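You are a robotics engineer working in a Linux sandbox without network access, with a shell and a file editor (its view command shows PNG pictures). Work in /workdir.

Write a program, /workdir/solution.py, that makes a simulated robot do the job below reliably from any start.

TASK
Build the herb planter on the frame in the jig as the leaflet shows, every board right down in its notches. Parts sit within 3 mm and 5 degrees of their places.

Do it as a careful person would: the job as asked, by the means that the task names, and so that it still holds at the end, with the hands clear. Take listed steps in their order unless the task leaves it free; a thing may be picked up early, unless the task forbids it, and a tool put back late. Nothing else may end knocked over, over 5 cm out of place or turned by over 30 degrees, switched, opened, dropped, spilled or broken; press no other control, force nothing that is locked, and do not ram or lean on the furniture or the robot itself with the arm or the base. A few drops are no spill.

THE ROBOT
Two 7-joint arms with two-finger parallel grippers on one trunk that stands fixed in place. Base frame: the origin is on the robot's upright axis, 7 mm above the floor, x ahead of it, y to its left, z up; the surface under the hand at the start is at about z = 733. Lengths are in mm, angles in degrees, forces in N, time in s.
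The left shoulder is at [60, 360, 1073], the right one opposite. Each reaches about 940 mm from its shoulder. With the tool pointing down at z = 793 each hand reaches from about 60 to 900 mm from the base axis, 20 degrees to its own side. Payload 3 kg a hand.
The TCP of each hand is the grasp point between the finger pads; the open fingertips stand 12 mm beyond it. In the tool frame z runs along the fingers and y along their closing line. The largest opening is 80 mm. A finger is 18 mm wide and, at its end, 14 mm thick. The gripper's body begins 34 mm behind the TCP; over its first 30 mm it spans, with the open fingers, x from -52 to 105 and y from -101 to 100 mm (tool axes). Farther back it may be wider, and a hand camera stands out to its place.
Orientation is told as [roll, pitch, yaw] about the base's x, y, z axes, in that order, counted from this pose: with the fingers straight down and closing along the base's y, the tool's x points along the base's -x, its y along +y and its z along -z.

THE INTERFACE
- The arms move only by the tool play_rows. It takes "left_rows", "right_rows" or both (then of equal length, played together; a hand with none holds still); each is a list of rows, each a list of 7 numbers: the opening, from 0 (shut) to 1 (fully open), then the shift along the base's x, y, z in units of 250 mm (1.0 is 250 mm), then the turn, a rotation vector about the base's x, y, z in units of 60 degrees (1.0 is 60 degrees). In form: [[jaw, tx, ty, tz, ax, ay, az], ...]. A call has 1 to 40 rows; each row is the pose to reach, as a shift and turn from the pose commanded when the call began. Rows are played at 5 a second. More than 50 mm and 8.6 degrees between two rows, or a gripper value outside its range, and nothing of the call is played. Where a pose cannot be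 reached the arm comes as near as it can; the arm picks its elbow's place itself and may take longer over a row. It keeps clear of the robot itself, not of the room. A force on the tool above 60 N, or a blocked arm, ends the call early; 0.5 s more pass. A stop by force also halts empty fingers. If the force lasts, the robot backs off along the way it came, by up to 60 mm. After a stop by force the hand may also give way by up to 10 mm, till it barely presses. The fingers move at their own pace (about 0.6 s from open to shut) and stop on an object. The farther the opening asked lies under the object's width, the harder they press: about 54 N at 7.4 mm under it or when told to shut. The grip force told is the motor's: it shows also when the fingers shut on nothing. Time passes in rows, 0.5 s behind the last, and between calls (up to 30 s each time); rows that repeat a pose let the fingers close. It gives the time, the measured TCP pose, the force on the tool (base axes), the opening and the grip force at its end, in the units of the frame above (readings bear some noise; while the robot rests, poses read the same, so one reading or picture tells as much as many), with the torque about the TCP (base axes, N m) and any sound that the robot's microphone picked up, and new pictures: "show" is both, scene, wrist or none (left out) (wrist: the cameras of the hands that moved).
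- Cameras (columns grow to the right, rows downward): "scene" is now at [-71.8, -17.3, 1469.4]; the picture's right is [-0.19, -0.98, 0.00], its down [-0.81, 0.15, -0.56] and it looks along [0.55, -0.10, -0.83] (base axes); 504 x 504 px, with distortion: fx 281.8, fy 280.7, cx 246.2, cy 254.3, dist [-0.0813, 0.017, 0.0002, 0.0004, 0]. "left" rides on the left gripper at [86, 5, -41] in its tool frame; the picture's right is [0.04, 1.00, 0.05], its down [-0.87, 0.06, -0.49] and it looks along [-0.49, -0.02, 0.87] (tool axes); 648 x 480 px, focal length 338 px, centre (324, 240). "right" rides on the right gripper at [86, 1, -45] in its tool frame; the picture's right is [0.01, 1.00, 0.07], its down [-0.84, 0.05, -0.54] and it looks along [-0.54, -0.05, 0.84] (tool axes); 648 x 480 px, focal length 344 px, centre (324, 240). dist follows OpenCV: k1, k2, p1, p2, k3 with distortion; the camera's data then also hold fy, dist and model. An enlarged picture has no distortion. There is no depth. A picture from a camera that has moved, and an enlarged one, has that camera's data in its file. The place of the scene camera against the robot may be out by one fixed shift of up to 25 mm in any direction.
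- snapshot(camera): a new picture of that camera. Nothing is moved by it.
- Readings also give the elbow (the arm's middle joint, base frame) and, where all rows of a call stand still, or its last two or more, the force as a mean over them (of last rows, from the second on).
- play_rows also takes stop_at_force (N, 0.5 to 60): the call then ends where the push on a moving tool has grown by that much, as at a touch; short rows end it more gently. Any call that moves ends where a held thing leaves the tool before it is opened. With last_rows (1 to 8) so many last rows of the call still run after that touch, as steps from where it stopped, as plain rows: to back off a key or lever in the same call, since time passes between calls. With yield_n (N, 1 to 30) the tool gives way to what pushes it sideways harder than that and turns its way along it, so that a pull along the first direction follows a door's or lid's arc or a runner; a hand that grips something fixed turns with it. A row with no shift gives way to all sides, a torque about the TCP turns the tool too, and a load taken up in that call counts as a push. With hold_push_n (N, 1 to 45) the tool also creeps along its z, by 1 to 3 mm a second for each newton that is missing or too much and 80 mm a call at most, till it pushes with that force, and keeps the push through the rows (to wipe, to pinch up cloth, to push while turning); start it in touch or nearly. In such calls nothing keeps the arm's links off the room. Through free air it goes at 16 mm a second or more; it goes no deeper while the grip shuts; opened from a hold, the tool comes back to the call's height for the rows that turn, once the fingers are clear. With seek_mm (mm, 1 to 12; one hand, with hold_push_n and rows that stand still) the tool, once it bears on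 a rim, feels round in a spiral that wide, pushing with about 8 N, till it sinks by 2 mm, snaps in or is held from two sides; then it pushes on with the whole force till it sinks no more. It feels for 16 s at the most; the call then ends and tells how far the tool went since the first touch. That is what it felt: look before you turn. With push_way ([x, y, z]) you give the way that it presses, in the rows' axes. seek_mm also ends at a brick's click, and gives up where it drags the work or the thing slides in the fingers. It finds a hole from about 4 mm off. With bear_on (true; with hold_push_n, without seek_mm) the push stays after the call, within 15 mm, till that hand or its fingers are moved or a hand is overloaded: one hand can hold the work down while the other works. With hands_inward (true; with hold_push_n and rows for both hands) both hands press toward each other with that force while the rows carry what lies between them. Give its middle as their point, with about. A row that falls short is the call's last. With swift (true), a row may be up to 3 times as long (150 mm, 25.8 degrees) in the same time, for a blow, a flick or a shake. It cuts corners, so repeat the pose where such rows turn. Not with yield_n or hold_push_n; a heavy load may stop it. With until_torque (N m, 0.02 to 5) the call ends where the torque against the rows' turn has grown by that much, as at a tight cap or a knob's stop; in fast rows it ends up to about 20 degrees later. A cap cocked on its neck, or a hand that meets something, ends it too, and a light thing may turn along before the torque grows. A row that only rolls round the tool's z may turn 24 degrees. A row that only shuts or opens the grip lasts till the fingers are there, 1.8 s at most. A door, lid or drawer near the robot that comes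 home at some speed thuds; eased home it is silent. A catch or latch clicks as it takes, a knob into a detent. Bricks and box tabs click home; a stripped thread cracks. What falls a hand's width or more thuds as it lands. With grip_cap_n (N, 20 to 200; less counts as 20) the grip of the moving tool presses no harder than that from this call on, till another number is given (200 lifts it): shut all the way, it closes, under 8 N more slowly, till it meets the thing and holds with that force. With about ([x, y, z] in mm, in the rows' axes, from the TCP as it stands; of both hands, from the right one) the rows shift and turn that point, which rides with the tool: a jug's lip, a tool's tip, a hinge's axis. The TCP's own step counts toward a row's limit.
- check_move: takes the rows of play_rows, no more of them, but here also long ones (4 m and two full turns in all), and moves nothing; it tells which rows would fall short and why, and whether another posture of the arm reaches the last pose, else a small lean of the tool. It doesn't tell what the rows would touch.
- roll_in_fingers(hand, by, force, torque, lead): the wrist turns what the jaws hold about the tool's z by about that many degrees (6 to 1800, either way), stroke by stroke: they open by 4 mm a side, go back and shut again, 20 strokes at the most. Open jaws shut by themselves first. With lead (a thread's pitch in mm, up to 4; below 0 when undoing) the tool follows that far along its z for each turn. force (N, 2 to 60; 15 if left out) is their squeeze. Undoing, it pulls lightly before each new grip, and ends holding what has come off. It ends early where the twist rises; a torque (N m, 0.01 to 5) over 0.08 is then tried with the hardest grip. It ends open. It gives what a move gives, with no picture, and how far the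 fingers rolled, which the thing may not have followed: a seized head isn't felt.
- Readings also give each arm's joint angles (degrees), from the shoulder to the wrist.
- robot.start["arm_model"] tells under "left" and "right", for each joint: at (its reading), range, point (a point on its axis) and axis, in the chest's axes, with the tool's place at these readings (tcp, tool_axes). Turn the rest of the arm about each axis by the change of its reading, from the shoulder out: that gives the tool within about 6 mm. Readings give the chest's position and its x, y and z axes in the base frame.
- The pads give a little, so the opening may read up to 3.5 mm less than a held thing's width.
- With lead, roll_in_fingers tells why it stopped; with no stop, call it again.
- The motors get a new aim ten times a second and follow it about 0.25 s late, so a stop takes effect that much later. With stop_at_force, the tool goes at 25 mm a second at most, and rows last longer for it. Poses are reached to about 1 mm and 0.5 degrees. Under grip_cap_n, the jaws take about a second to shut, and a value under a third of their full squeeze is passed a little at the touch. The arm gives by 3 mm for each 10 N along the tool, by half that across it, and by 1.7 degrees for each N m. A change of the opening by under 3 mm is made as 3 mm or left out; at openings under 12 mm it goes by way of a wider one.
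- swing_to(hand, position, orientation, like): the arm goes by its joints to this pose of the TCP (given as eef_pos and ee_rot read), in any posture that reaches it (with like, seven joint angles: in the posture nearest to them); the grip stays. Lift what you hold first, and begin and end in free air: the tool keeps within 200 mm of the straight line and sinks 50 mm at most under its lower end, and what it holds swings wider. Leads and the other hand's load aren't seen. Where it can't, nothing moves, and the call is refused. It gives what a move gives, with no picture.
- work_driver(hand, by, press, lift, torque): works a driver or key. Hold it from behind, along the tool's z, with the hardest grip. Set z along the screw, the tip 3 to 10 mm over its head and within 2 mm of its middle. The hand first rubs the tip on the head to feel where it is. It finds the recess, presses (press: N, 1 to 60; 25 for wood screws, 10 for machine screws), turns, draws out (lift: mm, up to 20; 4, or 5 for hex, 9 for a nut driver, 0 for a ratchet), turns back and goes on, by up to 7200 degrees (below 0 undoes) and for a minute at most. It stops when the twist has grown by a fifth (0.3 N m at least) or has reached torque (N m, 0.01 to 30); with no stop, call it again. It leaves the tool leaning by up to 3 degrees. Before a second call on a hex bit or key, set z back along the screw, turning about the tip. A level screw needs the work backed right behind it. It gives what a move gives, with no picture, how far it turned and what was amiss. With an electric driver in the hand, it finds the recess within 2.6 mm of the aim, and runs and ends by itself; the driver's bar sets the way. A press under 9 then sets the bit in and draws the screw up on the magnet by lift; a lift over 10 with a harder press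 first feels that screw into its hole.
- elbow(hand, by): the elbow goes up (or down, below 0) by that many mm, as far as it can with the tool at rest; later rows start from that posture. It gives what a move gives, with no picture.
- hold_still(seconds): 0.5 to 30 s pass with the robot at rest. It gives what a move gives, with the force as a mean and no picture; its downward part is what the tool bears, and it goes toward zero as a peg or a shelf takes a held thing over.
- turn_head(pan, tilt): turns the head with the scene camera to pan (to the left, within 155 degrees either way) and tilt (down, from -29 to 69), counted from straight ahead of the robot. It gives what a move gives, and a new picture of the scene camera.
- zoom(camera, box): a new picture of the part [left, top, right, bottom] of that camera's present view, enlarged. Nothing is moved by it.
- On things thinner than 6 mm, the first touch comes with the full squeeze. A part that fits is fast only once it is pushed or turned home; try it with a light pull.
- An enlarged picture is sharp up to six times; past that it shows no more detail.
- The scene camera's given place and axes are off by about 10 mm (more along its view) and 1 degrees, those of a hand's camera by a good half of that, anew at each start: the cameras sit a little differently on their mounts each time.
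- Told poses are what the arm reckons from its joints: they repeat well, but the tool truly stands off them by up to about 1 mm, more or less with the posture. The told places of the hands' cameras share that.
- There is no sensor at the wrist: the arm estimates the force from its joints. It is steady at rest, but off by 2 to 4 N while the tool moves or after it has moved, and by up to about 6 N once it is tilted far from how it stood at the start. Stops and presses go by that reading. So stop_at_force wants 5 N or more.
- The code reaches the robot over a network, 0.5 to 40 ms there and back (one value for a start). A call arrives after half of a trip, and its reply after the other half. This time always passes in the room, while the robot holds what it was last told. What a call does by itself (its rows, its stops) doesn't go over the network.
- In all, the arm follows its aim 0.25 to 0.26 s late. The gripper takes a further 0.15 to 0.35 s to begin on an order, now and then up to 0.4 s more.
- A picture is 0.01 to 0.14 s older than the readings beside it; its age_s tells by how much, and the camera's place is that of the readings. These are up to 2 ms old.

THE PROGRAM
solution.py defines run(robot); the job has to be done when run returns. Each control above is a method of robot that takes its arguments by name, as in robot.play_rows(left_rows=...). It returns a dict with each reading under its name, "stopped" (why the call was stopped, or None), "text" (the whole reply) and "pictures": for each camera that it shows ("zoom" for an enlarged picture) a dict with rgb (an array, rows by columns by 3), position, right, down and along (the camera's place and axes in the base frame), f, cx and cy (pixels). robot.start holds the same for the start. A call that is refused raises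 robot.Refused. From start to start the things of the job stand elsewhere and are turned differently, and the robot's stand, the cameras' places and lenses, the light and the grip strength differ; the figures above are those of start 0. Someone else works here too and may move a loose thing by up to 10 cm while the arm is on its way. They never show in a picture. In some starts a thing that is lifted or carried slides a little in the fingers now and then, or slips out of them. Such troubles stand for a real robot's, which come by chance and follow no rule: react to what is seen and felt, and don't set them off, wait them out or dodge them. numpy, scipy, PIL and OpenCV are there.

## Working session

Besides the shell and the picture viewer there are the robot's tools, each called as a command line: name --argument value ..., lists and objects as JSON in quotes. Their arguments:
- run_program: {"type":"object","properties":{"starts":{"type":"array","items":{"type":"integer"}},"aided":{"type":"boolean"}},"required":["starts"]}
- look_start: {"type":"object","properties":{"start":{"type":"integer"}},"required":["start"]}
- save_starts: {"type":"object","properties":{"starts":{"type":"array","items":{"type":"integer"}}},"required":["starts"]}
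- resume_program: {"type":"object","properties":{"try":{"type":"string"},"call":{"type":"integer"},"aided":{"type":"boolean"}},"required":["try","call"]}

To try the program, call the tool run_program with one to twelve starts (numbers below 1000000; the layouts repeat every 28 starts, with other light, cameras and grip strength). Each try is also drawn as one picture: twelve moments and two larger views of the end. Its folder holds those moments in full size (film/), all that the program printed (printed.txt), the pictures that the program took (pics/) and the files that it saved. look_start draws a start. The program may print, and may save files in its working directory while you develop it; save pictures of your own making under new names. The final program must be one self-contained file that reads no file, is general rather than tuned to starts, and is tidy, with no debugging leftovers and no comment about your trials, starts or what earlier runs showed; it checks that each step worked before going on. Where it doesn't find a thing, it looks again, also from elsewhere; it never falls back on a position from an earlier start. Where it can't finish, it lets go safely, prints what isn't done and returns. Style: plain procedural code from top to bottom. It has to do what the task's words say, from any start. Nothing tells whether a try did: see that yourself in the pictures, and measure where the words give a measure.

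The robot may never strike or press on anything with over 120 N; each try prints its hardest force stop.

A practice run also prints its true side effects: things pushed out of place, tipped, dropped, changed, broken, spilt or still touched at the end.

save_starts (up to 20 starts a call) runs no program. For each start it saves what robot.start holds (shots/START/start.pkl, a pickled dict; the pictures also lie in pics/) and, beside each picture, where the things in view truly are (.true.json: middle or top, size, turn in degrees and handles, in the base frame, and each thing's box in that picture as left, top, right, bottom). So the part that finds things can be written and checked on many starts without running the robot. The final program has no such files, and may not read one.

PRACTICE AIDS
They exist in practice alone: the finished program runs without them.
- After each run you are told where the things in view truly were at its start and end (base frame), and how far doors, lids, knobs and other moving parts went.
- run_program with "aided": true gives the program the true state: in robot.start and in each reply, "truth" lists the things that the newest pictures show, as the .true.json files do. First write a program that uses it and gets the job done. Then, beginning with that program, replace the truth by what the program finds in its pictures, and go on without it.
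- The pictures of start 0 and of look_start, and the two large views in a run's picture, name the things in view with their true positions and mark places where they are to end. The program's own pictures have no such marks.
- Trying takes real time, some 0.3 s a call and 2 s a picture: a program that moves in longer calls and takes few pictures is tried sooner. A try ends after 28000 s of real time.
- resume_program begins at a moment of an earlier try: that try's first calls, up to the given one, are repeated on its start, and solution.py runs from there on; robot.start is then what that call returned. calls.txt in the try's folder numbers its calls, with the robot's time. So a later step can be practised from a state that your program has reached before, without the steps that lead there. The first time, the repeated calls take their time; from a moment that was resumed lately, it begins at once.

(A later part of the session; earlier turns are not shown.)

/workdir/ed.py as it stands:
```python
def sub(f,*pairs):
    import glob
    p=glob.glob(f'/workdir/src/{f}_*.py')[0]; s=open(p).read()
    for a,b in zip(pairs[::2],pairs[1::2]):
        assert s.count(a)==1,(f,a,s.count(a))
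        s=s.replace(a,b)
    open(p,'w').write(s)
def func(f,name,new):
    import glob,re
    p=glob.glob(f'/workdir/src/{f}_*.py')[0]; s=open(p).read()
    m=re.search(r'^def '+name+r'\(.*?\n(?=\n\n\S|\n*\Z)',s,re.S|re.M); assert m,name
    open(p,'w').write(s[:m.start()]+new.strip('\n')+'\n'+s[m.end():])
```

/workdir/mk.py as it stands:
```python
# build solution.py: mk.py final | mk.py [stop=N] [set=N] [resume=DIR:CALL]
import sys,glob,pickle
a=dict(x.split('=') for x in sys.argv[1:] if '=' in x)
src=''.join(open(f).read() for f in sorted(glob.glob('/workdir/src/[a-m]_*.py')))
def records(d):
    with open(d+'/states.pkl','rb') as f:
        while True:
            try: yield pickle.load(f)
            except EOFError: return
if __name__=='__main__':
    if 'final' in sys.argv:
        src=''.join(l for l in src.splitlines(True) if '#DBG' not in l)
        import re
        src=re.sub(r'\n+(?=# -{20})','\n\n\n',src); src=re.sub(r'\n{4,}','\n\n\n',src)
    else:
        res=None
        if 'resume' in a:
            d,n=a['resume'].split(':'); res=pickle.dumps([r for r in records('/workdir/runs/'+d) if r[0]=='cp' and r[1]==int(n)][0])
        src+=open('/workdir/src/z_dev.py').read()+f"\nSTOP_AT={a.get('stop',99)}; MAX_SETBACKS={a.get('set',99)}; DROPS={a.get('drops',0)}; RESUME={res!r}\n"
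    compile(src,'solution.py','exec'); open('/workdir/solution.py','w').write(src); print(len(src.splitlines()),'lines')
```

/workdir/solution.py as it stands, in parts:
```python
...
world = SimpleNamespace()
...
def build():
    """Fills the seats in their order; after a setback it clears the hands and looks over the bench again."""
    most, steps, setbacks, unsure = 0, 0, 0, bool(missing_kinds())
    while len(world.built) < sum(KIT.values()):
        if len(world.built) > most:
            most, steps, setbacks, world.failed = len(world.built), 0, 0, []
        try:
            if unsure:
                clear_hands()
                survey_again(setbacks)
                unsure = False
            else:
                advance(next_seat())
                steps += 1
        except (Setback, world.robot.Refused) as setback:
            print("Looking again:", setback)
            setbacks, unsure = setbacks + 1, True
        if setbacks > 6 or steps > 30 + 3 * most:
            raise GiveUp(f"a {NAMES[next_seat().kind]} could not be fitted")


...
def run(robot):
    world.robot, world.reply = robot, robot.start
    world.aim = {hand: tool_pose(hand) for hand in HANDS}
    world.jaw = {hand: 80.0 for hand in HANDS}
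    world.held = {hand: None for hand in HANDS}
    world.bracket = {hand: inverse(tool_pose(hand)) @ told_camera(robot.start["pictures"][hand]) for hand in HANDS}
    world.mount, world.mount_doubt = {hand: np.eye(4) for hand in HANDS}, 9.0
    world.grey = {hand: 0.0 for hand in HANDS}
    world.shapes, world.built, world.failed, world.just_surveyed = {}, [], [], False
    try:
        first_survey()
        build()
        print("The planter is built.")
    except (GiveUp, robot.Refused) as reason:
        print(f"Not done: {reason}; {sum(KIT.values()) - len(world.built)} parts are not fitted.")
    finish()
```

```bash
cd /workdir && python - <<'E'
from ed import *
sub('j','except (Setback, world.robot.Refused) as setback','except (Setback, ValueError, world.robot.Refused) as setback','except (GiveUp, robot.Refused) as reason','except (GiveUp, ValueError, robot.Refused) as reason')
E
python mk.py final && md5sum solution.py
```

```text
1654 lines
4da1a75e297e82180ca82b8c916ac653  solution.py
```

run_program --starts '[20,21,22,23,24,25,26,27,182,183,184,198]'

```text
start 20: the program ran to its end; ended at 818 s after 546 calls; force stops 0; side effects: none; picture: runs/030_start20/film.png
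truly, at the start (base frame, mm): floor slat middle [808.0, -430.0, 756.0], turned -150.0 degrees; floor slat middle [788.0, -302.0, 756.0], turned -95.0 degrees; floor slat middle [767.0, -520.0, 756.0], turned 151.0 degrees; long notched board middle [789.0, 55.0, 768.0], turned -6.0 degrees; long notched board middle [725.0, 112.0, 768.0], turned -12.0 degrees; short notched board middle [659.0, -269.0, 768.0], turned -7.0 degrees; short notched board middle [647.0, -318.0, 768.0], turned 2.0 degrees; long notched board middle [538.0, 10.0, 768.0], turned -92.0 degrees; long notched board middle [605.0, 273.0, 768.0], turned -1.0 degrees; short notched board middle [617.0, -357.0, 768.0], turned -2.0 degrees; short notched board middle [637.0, -410.0, 755.0], turned 168.0 degrees; long notched board middle [786.0, 311.0, 768.0], turned 168.0 degrees; long notched board middle [756.0, 426.0, 768.0], turned 8.0 degrees; short notched board middle [531.0, -464.0, 755.0], turned -12.0 degrees; short notched board middle [504.0, -600.0, 755.0], turned 128.0 degrees; dowelled strip middle [674.0, 206.0, 765.0], turned 14.0 degrees
truly, at the end (base frame, mm): floor slat middle [693.0, -30.0, 778.0], turned 174.0 degrees; floor slat middle [679.0, -157.0, 778.0], turned 174.0 degrees; floor slat middle [686.0, -93.0, 778.0], turned 174.0 degrees; long notched board middle [629.0, -86.0, 864.0], turned 84.0 degrees; long notched board middle [628.0, -87.0, 778.0], turned -96.0 degrees; short notched board middle [676.0, -193.0, 800.0], turned -6.0 degrees; short notched board middle [698.0, 8.0, 800.0], turned 174.0 degrees; long notched board middle [745.0, -99.0, 778.0], turned -96.0 degrees; long notched board middle [745.0, -99.0, 821.0], turned 84.0 degrees; short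 notched board middle [676.0, -193.0, 842.0], turned -6.0 degrees; short notched board middle [698.0, 8.0, 842.0], turned 174.0 degrees; long notched board middle [629.0, -86.0, 821.0], turned 84.0 degrees; long notched board middle [745.0, -98.0, 864.0], turned 84.0 degrees; short notched board middle [676.0, -192.0, 885.0], turned -6.0 degrees; short notched board middle [699.0, 9.0, 885.0], turned 174.0 degrees; dowelled strip middle [629.0, -85.0, 903.0], turned -96.0 degrees
The planter is built.

start 21: the program ran to its end; ended at 818 s after 472 calls; force stops 0; side effects: none; picture: runs/030_start21/film.png
truly, at the start (base frame, mm): floor slat middle [936.0, -395.0, 757.0], turned -101.0 degrees; floor slat middle [810.0, -332.0, 757.0], turned 35.0 degrees; floor slat middle [568.0, -548.0, 757.0], turned -85.0 degrees; long notched board middle [684.0, 134.0, 770.0], turned -2.0 degrees; long notched board middle [500.0, -421.0, 770.0], turned 178.0 degrees; short notched board middle [616.0, -228.0, 770.0], turned -3.0 degrees; short notched board middle [640.0, -282.0, 756.0], turned -3.0 degrees; long notched board middle [467.0, 163.0, 770.0], turned -95.0 degrees; long notched board middle [703.0, 253.0, 770.0], turned -4.0 degrees; short notched board middle [590.0, -379.0, 770.0], turned 165.0 degrees; short notched board middle [674.0, 217.0, 770.0], turned 176.0 degrees; long notched board middle [610.0, -340.0, 770.0], turned -10.0 degrees; long notched board middle [698.0, 448.0, 770.0], turned 161.0 degrees; short notched board middle [685.0, 176.0, 770.0], turned 174.0 degrees; short notched board middle [715.0, -492.0, 756.0], turned 16.0 degrees; dowelled strip middle [407.0, -110.0, 767.0], turned -110.0 degrees
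truly, at the end (base frame, mm): 
Not done: a floor slat could not be fitted; 19 parts are not fitted.

start 22: the program ran to its end; ended at 619 s after 402 calls; force stops 0; side effects: none; picture: runs/030_start22/film.png
truly, at the start (base frame, mm): floor slat middle [908.0, -567.0, 738.0], turned -87.0 degrees; floor slat middle [798.0, -420.0, 738.0], turned -75.0 degrees; floor slat middle [704.0, -674.0, 738.0], turned 129.0 degrees; long notched board middle [617.0, -393.0, 750.0], turned 177.0 degrees; long notched board middle [486.0, -232.0, 750.0], turned 71.0 degrees; short notched board middle [636.0, -340.0, 750.0], turned 5.0 degrees; short notched board middle [622.0, -519.0, 750.0], turned 174.0 degrees; long notched board middle [399.0, -177.0, 750.0], turned 104.0 degrees; long notched board middle [712.0, 127.0, 750.0], turned -2.0 degrees; short notched board middle [589.0, -463.0, 737.0], turned 169.0 degrees; short notched board middle [639.0, -5.0, 750.0], turned -10.0 degrees; long notched board middle [698.0, 179.0, 737.0], turned 173.0 degrees; long notched board middle [785.0, 276.0, 737.0], turned 12.0 degrees; short notched board middle [572.0, -557.0, 750.0], turned 3.0 degrees; short notched board middle [463.0, -610.0, 737.0], turned -12.0 degrees; dowelled strip middle [788.0, 89.0, 747.0], turned -179.0 degrees
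truly, at the end (base frame, mm): floor slat middle [908.0, -567.0, 738.0], turned -87.0 degrees; floor slat middle [604.0, -659.0, 738.0], turned -96.0 degrees; floor slat middle [515.0, -729.0, 738.0], turned 114.0 degrees; long notched board middle [410.0, -415.0, 750.0], turned 113.0 degrees; long notched board middle [486.0, -232.0, 750.0], turned 71.0 degrees; short notched board middle [636.0, -340.0, 750.0], turned 5.0 degrees; short notched board middle [381.0, -674.0, 750.0], turned 144.0 degrees; long notched board middle [399.0, -177.0, 750.0], turned 104.0 degrees; long notched board middle [712.0, 127.0, 750.0], turned -2.0 degrees; short notched board middle [589.0, -463.0, 737.0], turned 169.0 degrees; short notched board middle [639.0, -5.0, 750.0], turned -10.0 degrees; long notched board middle [698.0, 179.0, 737.0], turned 173.0 degrees; long notched board middle [785.0, 276.0, 737.0], turned 12.0 degrees; short notched board middle [572.0, -557.0, 750.0], turned 3.0 degrees; short notched board middle [463.0, -610.0, 737.0], turned -12.0 degrees; dowelled strip middle [788.0, 89.0, 747.0], turned -179.0 degrees
Not done: a floor slat could not be fitted; 19 parts are not fitted.

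start 23: the program ran to its end; ended at 739 s after 524 calls; force stops 0; side effects: none; picture: runs/030_start23/film.png
truly, at the start (base frame, mm): floor slat middle [779.0, -392.0, 742.0], turned 1.0 degrees; floor slat middle [908.0, -529.0, 742.0], turned -169.0 degrees; floor slat middle [801.0, -603.0, 742.0], turned -133.0 degrees; long notched board middle [681.0, -9.0, 753.0], turned -10.0 degrees; long notched board middle [669.0, 48.0, 753.0], turned -3.0 degrees; short notched board middle [587.0, -333.0, 741.0], turned -3.0 degrees; short notched board middle [424.0, -46.0, 753.0], turned -141.0 degrees; long notched board middle [581.0, -479.0, 753.0], turned -7.0 degrees; long notched board middle [692.0, 129.0, 753.0], turned -4.0 degrees; short notched board middle [368.0, -317.0, 753.0], turned -92.0 degrees; short notched board middle [594.0, -510.0, 753.0], turned -7.0 degrees; long notched board middle [697.0, 197.0, 753.0], turned 10.0 degrees; long notched board middle [649.0, 333.0, 741.0], turned 1.0 degrees; short notched board middle [589.0, -556.0, 753.0], turned -2.0 degrees; short notched board middle [439.0, -592.0, 741.0], turned -103.0 degrees; dowelled strip middle [598.0, -387.0, 751.0], turned -9.0 degrees
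truly, at the end (base frame, mm): floor slat middle [665.0, -244.0, 762.0], turned -5.0 degrees; long notched board middle [723.0, -191.0, 762.0], turned 85.0 degrees; long notched board middle [616.0, -181.0, 762.0], turned 85.0 degrees; short notched board middle [679.0, -93.0, 782.0], turned 175.0 degrees; short notched board middle [662.0, -278.0, 782.0], turned 175.0 degrees; long notched board middle [724.0, -191.0, 840.0], turned 85.0 degrees; long notched board middle [724.0, -190.0, 801.0], turned -95.0 degrees; short notched board middle [663.0, -278.0, 821.0], turned 175.0 degrees; short notched board middle [662.0, -278.0, 860.0], turned -5.0 degrees; long notched board middle [617.0, -181.0, 801.0], turned -95.0 degrees; long notched board middle [617.0, -181.0, 840.0], turned 85.0 degrees; short notched board middle [679.0, -93.0, 821.0], turned -5.0 degrees; short notched board middle [679.0, -93.0, 860.0], turned -5.0 degrees; dowelled strip middle [724.0, -190.0, 877.0], turned 85.0 degrees; dowelled strip middle [617.0, -180.0, 877.0], turned -95.0 degrees; dark cap rail middle [617.0, -180.0, 887.0], turned -95.0 degrees
The planter is built.

start 24: the program ran to its end; ended at 809 s after 554 calls; force stops 0; side effects: none; picture: runs/030_start24/film.png
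truly, at the start (base frame, mm): floor slat middle [732.0, -665.0, 743.0], turned 33.0 degrees; floor slat middle [786.0, -433.0, 743.0], turned 137.0 degrees; floor slat middle [878.0, -544.0, 743.0], turned -78.0 degrees; long notched board middle [711.0, -4.0, 755.0], turned 7.0 degrees; long notched board middle [465.0, -417.0, 755.0], turned -87.0 degrees; short notched board middle [615.0, -371.0, 755.0], turned -4.0 degrees; short notched board middle [610.0, -425.0, 755.0], turned 1.0 degrees; long notched board middle [622.0, -461.0, 755.0], turned 0.0 degrees; long notched board middle [683.0, -531.0, 755.0], turned 11.0 degrees; short notched board middle [680.0, 99.0, 755.0], turned 5.0 degrees; short notched board middle [643.0, 32.0, 755.0], turned 176.0 degrees; long notched board middle [662.0, 137.0, 755.0], turned -178.0 degrees; long notched board middle [741.0, 338.0, 742.0], turned 16.0 degrees; short notched board middle [373.0, -141.0, 755.0], turned -82.0 degrees; short notched board middle [516.0, -672.0, 742.0], turned 156.0 degrees; dowelled strip middle [641.0, 188.0, 752.0], turned -179.0 degrees
truly, at the end (base frame, mm): floor slat middle [669.0, -197.0, 764.0], turned 0.0 degrees; floor slat middle [669.0, -255.0, 764.0], turned 180.0 degrees; long notched board middle [722.0, -197.0, 764.0], turned -90.0 degrees; long notched board middle [723.0, -197.0, 802.0], turned 90.0 degrees; short notched board middle [669.0, -288.0, 783.0], turned 0.0 degrees; short notched board middle [670.0, -106.0, 783.0], turned 0.0 degrees; long notched board middle [617.0, -197.0, 764.0], turned 90.0 degrees; long notched board middle [617.0, -197.0, 802.0], turned 90.0 degrees; short notched board middle [670.0, -288.0, 859.0], turned 179.0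 degrees; short notched board middle [670.0, -288.0, 821.0], turned 180.0 degrees; long notched board middle [723.0, -197.0, 840.0], turned 90.0 degrees; long notched board middle [618.0, -197.0, 840.0], turned 90.0 degrees; short notched board middle [670.0, -106.0, 821.0], turned -180.0 degrees; short notched board middle [670.0, -106.0, 859.0], turned 180.0 degrees; dowelled strip middle [617.0, -196.0, 876.0], turned 90.0 degrees; dowelled strip middle [723.0, -197.0, 876.0], turned -90.0 degrees
The planter is built.

start 25: the program ran to its end; ended at 1056 s after 694 calls; force stops 0; side effects: none; picture: runs/030_start25/film.png
truly, at the start (base frame, mm): floor slat middle [840.0, -391.0, 757.0], turned -105.0 degrees; floor slat middle [933.0, -475.0, 757.0], turned 62.0 degrees; floor slat middle [919.0, -313.0, 757.0], turned -81.0 degrees; long notched board middle [749.0, 64.0, 768.0], turned -5.0 degrees; long notched board middle [725.0, 216.0, 768.0], turned -8.0 degrees; short notched board middle [680.0, -285.0, 768.0], turned 5.0 degrees; short notched board middle [684.0, -358.0, 768.0], turned -6.0 degrees; long notched board middle [708.0, 158.0, 768.0], turned 8.0 degrees; long notched board middle [433.0, 90.0, 768.0], turned -159.0 degrees; short notched board middle [506.0, -356.0, 756.0], turned 38.0 degrees; short notched board middle [711.0, -404.0, 768.0], turned -6.0 degrees; long notched board middle [733.0, 281.0, 768.0], turned -14.0 degrees; long notched board middle [687.0, 414.0, 756.0], turned -1.0 degrees; short notched board middle [716.0, 109.0, 768.0], turned -6.0 degrees; short notched board middle [665.0, -630.0, 756.0], turned -126.0 degrees; dowelled strip middle [449.0, -178.0, 766.0], turned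 -87.0 degrees
truly, at the end (base frame, mm): floor slat middle [715.0, -117.0, 777.0], turned -180.0 degrees; floor slat middle [715.0, -172.0, 777.0], turned 1.0 degrees; long notched board middle [766.0, -116.0, 777.0], turned -90.0 degrees; long notched board middle [664.0, -117.0, 814.0], turned -90.0 degrees; short notched board middle [714.0, -204.0, 869.0], turned 0.0 degrees; short notched board middle [714.0, -28.0, 795.0], turned -180.0 degrees; long notched board middle [664.0, -116.0, 777.0], turned -90.0 degrees; long notched board middle [766.0, -116.0, 814.0], turned -90.0 degrees; short notched board middle [715.0, -28.0, 832.0], turned 0.0 degrees; short notched board middle [715.0, -204.0, 832.0], turned 0.0 degrees; long notched board middle [765.0, -116.0, 851.0], turned 90.0 degrees; long notched board middle [663.0, -117.0, 851.0], turned 90.0 degrees; short notched board middle [715.0, -204.0, 795.0], turned -180.0 degrees; short notched board middle [714.0, -28.0, 869.0], turned -180.0 degrees; dowelled strip middle [765.0, -116.0, 885.0], turned -90.0 degrees; dowelled strip middle [663.0, -116.0, 885.0], turned -90.0 degrees
Looking again: stopped in row 9 (right hand): the held thing left the tool; the commanded pose is now the measured one
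Looking again: stopped in row 13 (right hand): the held thing left the tool; the commanded pose is now the measured one
The planter is built.

start 26: the program ran to its end; ended at 878 s after 591 calls; force stops 0; side effects: none; picture: runs/030_start26/film.png
truly, at the start (base frame, mm): floor slat middle [809.0, -369.0, 744.0], turned 19.0 degrees; floor slat middle [689.0, -707.0, 744.0], turned -70.0 degrees; floor slat middle [807.0, -590.0, 744.0], turned -134.0 degrees; long notched board middle [747.0, -10.0, 743.0], turned -173.0 degrees; long notched board middle [635.0, 48.0, 755.0], turned 4.0 degrees; short notched board middle [627.0, -444.0, 755.0], turned -180.0 degrees; short notched board middle [640.0, -408.0, 755.0], turned 5.0 degrees; long notched board middle [677.0, 92.0, 755.0], turned 2.0 degrees; long notched board middle [639.0, 132.0, 755.0], turned 10.0 degrees; short notched board middle [465.0, -424.0, 755.0], turned -102.0 degrees; short notched board middle [632.0, -520.0, 743.0], turned 1.0 degrees; long notched board middle [642.0, 186.0, 743.0], turned 4.0 degrees; long notched board middle [771.0, 298.0, 743.0], turned 11.0 degrees; short notched board middle [404.0, -133.0, 755.0], turned -122.0 degrees; short notched board middle [567.0, -663.0, 743.0], turned -35.0 degrees; dowelled strip middle [634.0, -582.0, 752.0], turned -11.0 degrees
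truly, at the end (base frame, mm): floor slat middle [664.0, -248.0, 764.0], turned 3.0 degrees; floor slat middle [661.0, -191.0, 764.0], turned -177.0 degrees; long notched board middle [714.0, -188.0, 802.0], turned 93.0 degrees; long notched board middle [714.0, -188.0, 764.0], turned 93.0 degrees; short notched board middle [657.0, -99.0, 783.0], turned -177.0 degrees; short notched board middle [667.0, -282.0, 783.0], turned 3.0 degrees; long notched board middle [608.0, -193.0, 764.0], turned -87.0 degrees; long notched board middle [609.0, -193.0, 802.0], turned -87.0 degrees; short notched board middle [657.0, -100.0, 821.0], turned -177.0 degrees; short notched board middle [667.0, -282.0, 860.0], turned -177.0 degrees; long notched board middle [714.0, -188.0, 840.0], turned 93.0 degrees; long notched board middle [609.0, -194.0, 840.0], turned 93.0 degrees; short notched board middle [666.0, -282.0, 821.0], turned -177.0 degrees; short notched board middle [657.0, -100.0, 860.0], turned 3.0 degrees; dowelled strip middle [609.0, -193.0, 876.0], turned 93.0 degrees; dowelled strip middle [714.0, -188.0, 876.0], turned 93.0 degrees
The planter is built.

start 27: the program ran to its end; ended at 784 s after 524 calls; force stops 0; side effects: none; picture: runs/030_start27/film.png
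truly, at the start (base frame, mm): floor slat middle [887.0, -413.0, 746.0], turned -83.0 degrees; floor slat middle [792.0, -634.0, 746.0], turned 89.0 degrees; floor slat middle [878.0, -273.0, 746.0], turned 168.0 degrees; long notched board middle [417.0, -62.0, 758.0], turned -10.0 degrees; long notched board middle [722.0, 118.0, 758.0], turned 3.0 degrees; short notched board middle [621.0, -297.0, 745.0], turned -3.0 degrees; short notched board middle [401.0, -177.0, 758.0], turned -136.0 degrees; long notched board middle [617.0, 148.0, 758.0], turned 8.0 degrees; long notched board middle [663.0, -547.0, 758.0], turned -1.0 degrees; short notched board middle [650.0, 76.0, 758.0], turned -3.0 degrees; short notched board middle [720.0, -468.0, 758.0], turned -18.0 degrees; long notched board middle [637.0, 262.0, 758.0], turned 5.0 degrees; long notched board middle [659.0, -413.0, 758.0], turned -12.0 degrees; short notched board middle [432.0, -393.0, 745.0], turned 73.0 degrees; short notched board middle [602.0, 196.0, 758.0], turned 10.0 degrees; dowelled strip middle [565.0, 393.0, 756.0], turned 161.0 degrees
truly, at the end (base frame, mm): floor slat middle [677.0, -114.0, 768.0], turned -176.0 degrees; floor slat middle [681.0, -178.0, 768.0], turned 4.0 degrees; floor slat middle [673.0, -51.0, 768.0], turned 4.0 degrees; long notched board middle [620.0, -119.0, 768.0], turned 94.0 degrees; long notched board middle [735.0, -112.0, 768.0], turned -86.0 degrees; short notched board middle [684.0, -215.0, 832.0], turned -177.0 degrees; short notched board middle [671.0, -15.0, 789.0], turned 4.0 degrees; long notched board middle [735.0, -111.0, 810.0], turned -86.0 degrees; long notched board middle [735.0, -111.0, 853.0], turned 94.0 degrees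; short notched board middle [684.0, -215.0, 789.0], turned -176.0 degrees; short notched board middle [683.0, -214.0, 874.0], turned 3.0 degrees; long notched board middle [620.0, -118.0, 853.0], turned -86.0 degrees; long notched board middle [620.0, -118.0, 810.0], turned 94.0 degrees; short notched board middle [671.0, -15.0, 874.0], turned 3.0 degrees; short notched board middle [671.0, -15.0, 832.0], turned -177.0 degrees; dowelled strip middle [619.0, -118.0, 892.0], turned 93.0 degrees
The planter is built.

start 182: the program ran to its end; ended at 750 s after 519 calls; force stops 0; side effects: none; picture: runs/030_start182/film.png
truly, at the start (base frame, mm): floor slat middle [914.0, -444.0, 742.0], turned 139.0 degrees; floor slat middle [795.0, -500.0, 742.0], turned -17.0 degrees; floor slat middle [758.0, -404.0, 742.0], turned -81.0 degrees; long notched board middle [503.0, -82.0, 753.0], turned 5.0 degrees; long notched board middle [611.0, -458.0, 753.0], turned 6.0 degrees; short notched board middle [626.0, -9.0, 753.0], turned 171.0 degrees; short notched board middle [620.0, 56.0, 753.0], turned 10.0 degrees; long notched board middle [418.0, -519.0, 753.0], turned 126.0 degrees; long notched board middle [655.0, 102.0, 753.0], turned 0.0 degrees; short notched board middle [609.0, -498.0, 753.0], turned 0.0 degrees; short notched board middle [603.0, -541.0, 753.0], turned -5.0 degrees; long notched board middle [675.0, 156.0, 753.0], turned 3.0 degrees; long notched board middle [585.0, 244.0, 741.0], turned -21.0 degrees; short notched board middle [489.0, -254.0, 753.0], turned 73.0 degrees; short notched board middle [576.0, -756.0, 741.0], turned 101.0 degrees; dowelled strip middle [670.0, -609.0, 751.0], turned -3.0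 degrees
truly, at the end (base frame, mm): floor slat middle [657.0, -280.0, 762.0], turned 0.0 degrees; long notched board middle [710.0, -222.0, 762.0], turned 90.0 degrees; long notched board middle [605.0, -222.0, 762.0], turned 90.0 degrees; short notched board middle [657.0, -131.0, 781.0], turned -179.0 degrees; short notched board middle [657.0, -131.0, 820.0], turned 0.0 degrees; long notched board middle [604.0, -222.0, 801.0], turned -90.0 degrees; long notched board middle [710.0, -222.0, 801.0], turned -90.0 degrees; short notched board middle [658.0, -314.0, 820.0], turned 0.0 degrees; short notched board middle [658.0, -313.0, 858.0], turned 0.0 degrees; long notched board middle [710.0, -222.0, 839.0], turned -90.0 degrees; long notched board middle [604.0, -223.0, 839.0], turned 90.0 degrees; short notched board middle [657.0, -313.0, 781.0], turned 0.0 degrees; short notched board middle [657.0, -131.0, 858.0], turned -180.0 degrees; dowelled strip middle [604.0, -222.0, 875.0], turned 90.0 degrees; dowelled strip middle [710.0, -221.0, 875.0], turned -90.0 degrees; dark cap rail middle [710.0, -222.0, 885.0], turned 90.0 degrees
The planter is built.

start 183: the program ran to its end; ended at 778 s after 537 calls; force stops 0; side effects: none; picture: runs/030_start183/film.png
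truly, at the start (base frame, mm): floor slat middle [846.0, -458.0, 757.0], turned -78.0 degrees; floor slat middle [692.0, -562.0, 757.0], turned 159.0 degrees; floor slat middle [808.0, -604.0, 757.0], turned -77.0 degrees; long notched board middle [753.0, 77.0, 769.0], turned -2.0 degrees; long notched board middle [654.0, -394.0, 769.0], turned -2.0 degrees; short notched board middle [706.0, 169.0, 769.0], turned 177.0 degrees; short notched board middle [657.0, -345.0, 769.0], turned -3.0 degrees; long notched board middle [645.0, -292.0, 769.0], turned 168.0 degrees; long notched board middle [666.0, 214.0, 769.0], turned -7.0 degrees; short notched board middle [440.0, -52.0, 769.0], turned 146.0 degrees; short notched board middle [700.0, -431.0, 769.0], turned -1.0 degrees; long notched board middle [696.0, 267.0, 769.0], turned -8.0 degrees; long notched board middle [731.0, 409.0, 769.0], turned -60.0 degrees; short notched board middle [699.0, 128.0, 769.0], turned 180.0 degrees; short notched board middle [581.0, -663.0, 755.0], turned -14.0 degrees; dowelled strip middle [573.0, -477.0, 766.0], turned 1.0 degrees
truly, at the end (base frame, mm): floor slat middle [690.0, -123.0, 779.0], turned 179.0 degrees; floor slat middle [690.0, -187.0, 779.0], turned 179.0 degrees; long notched board middle [632.0, -122.0, 779.0], turned -91.0 degrees; long notched board middle [751.0, -124.0, 822.0], turned 89.0 degrees; short notched board middle [693.0, -21.0, 844.0], turned -1.0 degrees; short notched board middle [690.0, -226.0, 801.0], turned -1.0 degrees; long notched board middle [751.0, -124.0, 779.0], turned -91.0 degrees; long notched board middle [632.0, -122.0, 822.0], turned -91.0 degrees; short notched board middle [693.0, -21.0, 801.0], turned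 -1.0 degrees; short notched board middle [690.0, -225.0, 887.0], turned -1.0 degrees; long notched board middle [751.0, -124.0, 865.0], turned 89.0 degrees; long notched board middle [632.0, -122.0, 865.0], turned -91.0 degrees; short notched board middle [690.0, -225.0, 844.0], turned -1.0 degrees; short notched board middle [693.0, -20.0, 887.0], turned -1.0 degrees; dowelled strip middle [632.0, -121.0, 906.0], turned 89.0 degrees; dowelled strip middle [750.0, -123.0, 906.0], turned -91.0 degrees
Looking again: things are not where they were
The planter is built.

start 184: the program ran to its end; ended at 813 s after 558 calls; force stops 0; side effects: none; picture: runs/030_start184/film.png
truly, at the start (base frame, mm): floor slat middle [782.0, -356.0, 741.0], turned -41.0 degrees; floor slat middle [820.0, -454.0, 741.0], turned -20.0 degrees; floor slat middle [622.0, -631.0, 741.0], turned -86.0 degrees; long notched board middle [553.0, -514.0, 753.0], turned 177.0 degrees; long notched board middle [621.0, -7.0, 753.0], turned 1.0 degrees; short notched board middle [571.0, -371.0, 753.0], turned -4.0 degrees; short notched board middle [621.0, 24.0, 753.0], turned -179.0 degrees; long notched board middle [367.0, -275.0, 753.0], turned -16.0 degrees; long notched board middle [675.0, 142.0, 753.0], turned -4.0 degrees; short notched board middle [531.0, -462.0, 740.0], turned -180.0 degrees; short notched board middle [367.0, -166.0, 753.0], turned -42.0 degrees; long notched board middle [745.0, 189.0, 753.0], turned -3.0 degrees; long notched board middle [648.0, 280.0, 740.0], turned -178.0 degrees; short notched board middle [596.0, -562.0, 753.0], turned 4.0 degrees; short notched board middle [379.0, -526.0, 740.0], turned 93.0 degrees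; dowelled strip middle [570.0, -407.0, 750.0], turned -5.0 degrees
truly, at the end (base frame, mm): floor slat middle [631.0, -186.0, 762.0], turned -3.0 degrees; floor slat middle [629.0, -245.0, 762.0], turned 177.0 degrees; long notched board middle [576.0, -184.0, 762.0], turned -93.0 degrees; long notched board middle [686.0, -188.0, 802.0], turned 87.0 degrees; short notched board middle [627.0, -281.0, 782.0], turned -3.0 degrees; short notched board middle [627.0, -281.0, 822.0], turned 177.0 degrees; long notched board middle [686.0, -189.0, 762.0], turned 87.0 degrees; long notched board middle [576.0, -183.0, 802.0], turned -93.0 degrees; short notched board middle [627.0, -281.0, 863.0], turned -2.0 degrees; short notched board middle [636.0, -91.0, 782.0], turned 177.0 degrees; long notched board middle [687.0, -188.0, 843.0], turned -93.0 degrees; long notched board middle [577.0, -184.0, 843.0], turned -93.0 degrees; short notched board middle [636.0, -91.0, 822.0], turned -3.0 degrees; short notched board middle [636.0, -90.0, 863.0], turned 178.0 degrees; dowelled strip middle [687.0, -187.0, 880.0], turned 87.0 degrees; dowelled strip middle [577.0, -183.0, 880.0], turned -93.0 degrees
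The planter is built.

start 198: the program ran to its end; ended at 735 s after 517 calls; force stops 0; side effects: none; picture: runs/030_start198/film.png
truly, at the start (base frame, mm): floor slat middle [804.0, -420.0, 744.0], turned -118.0 degrees; floor slat middle [909.0, -483.0, 744.0], turned 115.0 degrees; floor slat middle [807.0, -558.0, 744.0], turned 50.0 degrees; long notched board middle [709.0, -42.0, 756.0], turned -1.0 degrees; long notched board middle [729.0, 11.0, 756.0], turned -8.0 degrees; short notched board middle [674.0, -423.0, 756.0], turned 3.0 degrees; short notched board middle [643.0, -473.0, 756.0], turned 16.0 degrees; long notched board middle [470.0, -349.0, 756.0], turned 40.0 degrees; long notched board middle [691.0, 101.0, 756.0], turned 14.0 degrees; short notched board middle [662.0, -514.0, 756.0], turned 5.0 degrees; short notched board middle [651.0, -549.0, 756.0], turned 3.0 degrees; long notched board middle [559.0, -605.0, 756.0], turned 3.0 degrees; long notched board middle [699.0, 264.0, 743.0], turned -173.0 degrees; short notched board middle [742.0, 182.0, 756.0], turned 5.0 degrees; short notched board middle [755.0, -694.0, 743.0], turned 57.0 degrees; dowelled strip middle [486.0, 26.0, 753.0], turned -79.0 degrees
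truly, at the end (base frame, mm): long notched board middle [746.0, -225.0, 765.0], turned 87.0 degrees; long notched board middle [640.0, -220.0, 765.0], turned -93.0 degrees; short notched board middle [688.0, -315.0, 784.0], turned -3.0 degrees; short notched board middle [698.0, -131.0, 784.0], turned -3.0 degrees; long notched board middle [746.0, -225.0, 803.0], turned 87.0 degrees; long notched board middle [640.0, -220.0, 803.0], turned -93.0 degrees; short notched board middle [688.0, -314.0, 822.0], turned -3.0 degrees; short notched board middle [697.0, -131.0, 822.0], turned -3.0 degrees; long notched board middle [746.0, -226.0, 842.0], turned 87.0 degrees; long notched board middle [640.0, -220.0, 842.0], turned -93.0 degrees; short notched board middle [689.0, -314.0, 861.0], turned 177.0 degrees; short notched board middle [697.0, -131.0, 861.0], turned -3.0 degrees; dowelled strip middle [640.0, -220.0, 878.0], turned -93.0 degrees; dowelled strip middle [746.0, -225.0, 878.0], turned -93.0 degrees; dark cap rail middle [746.0, -225.0, 888.0], turned -92.0 degrees; dark cap rail middle [640.0, -220.0, 888.0], turned -93.0 degrees
The planter is built.
```

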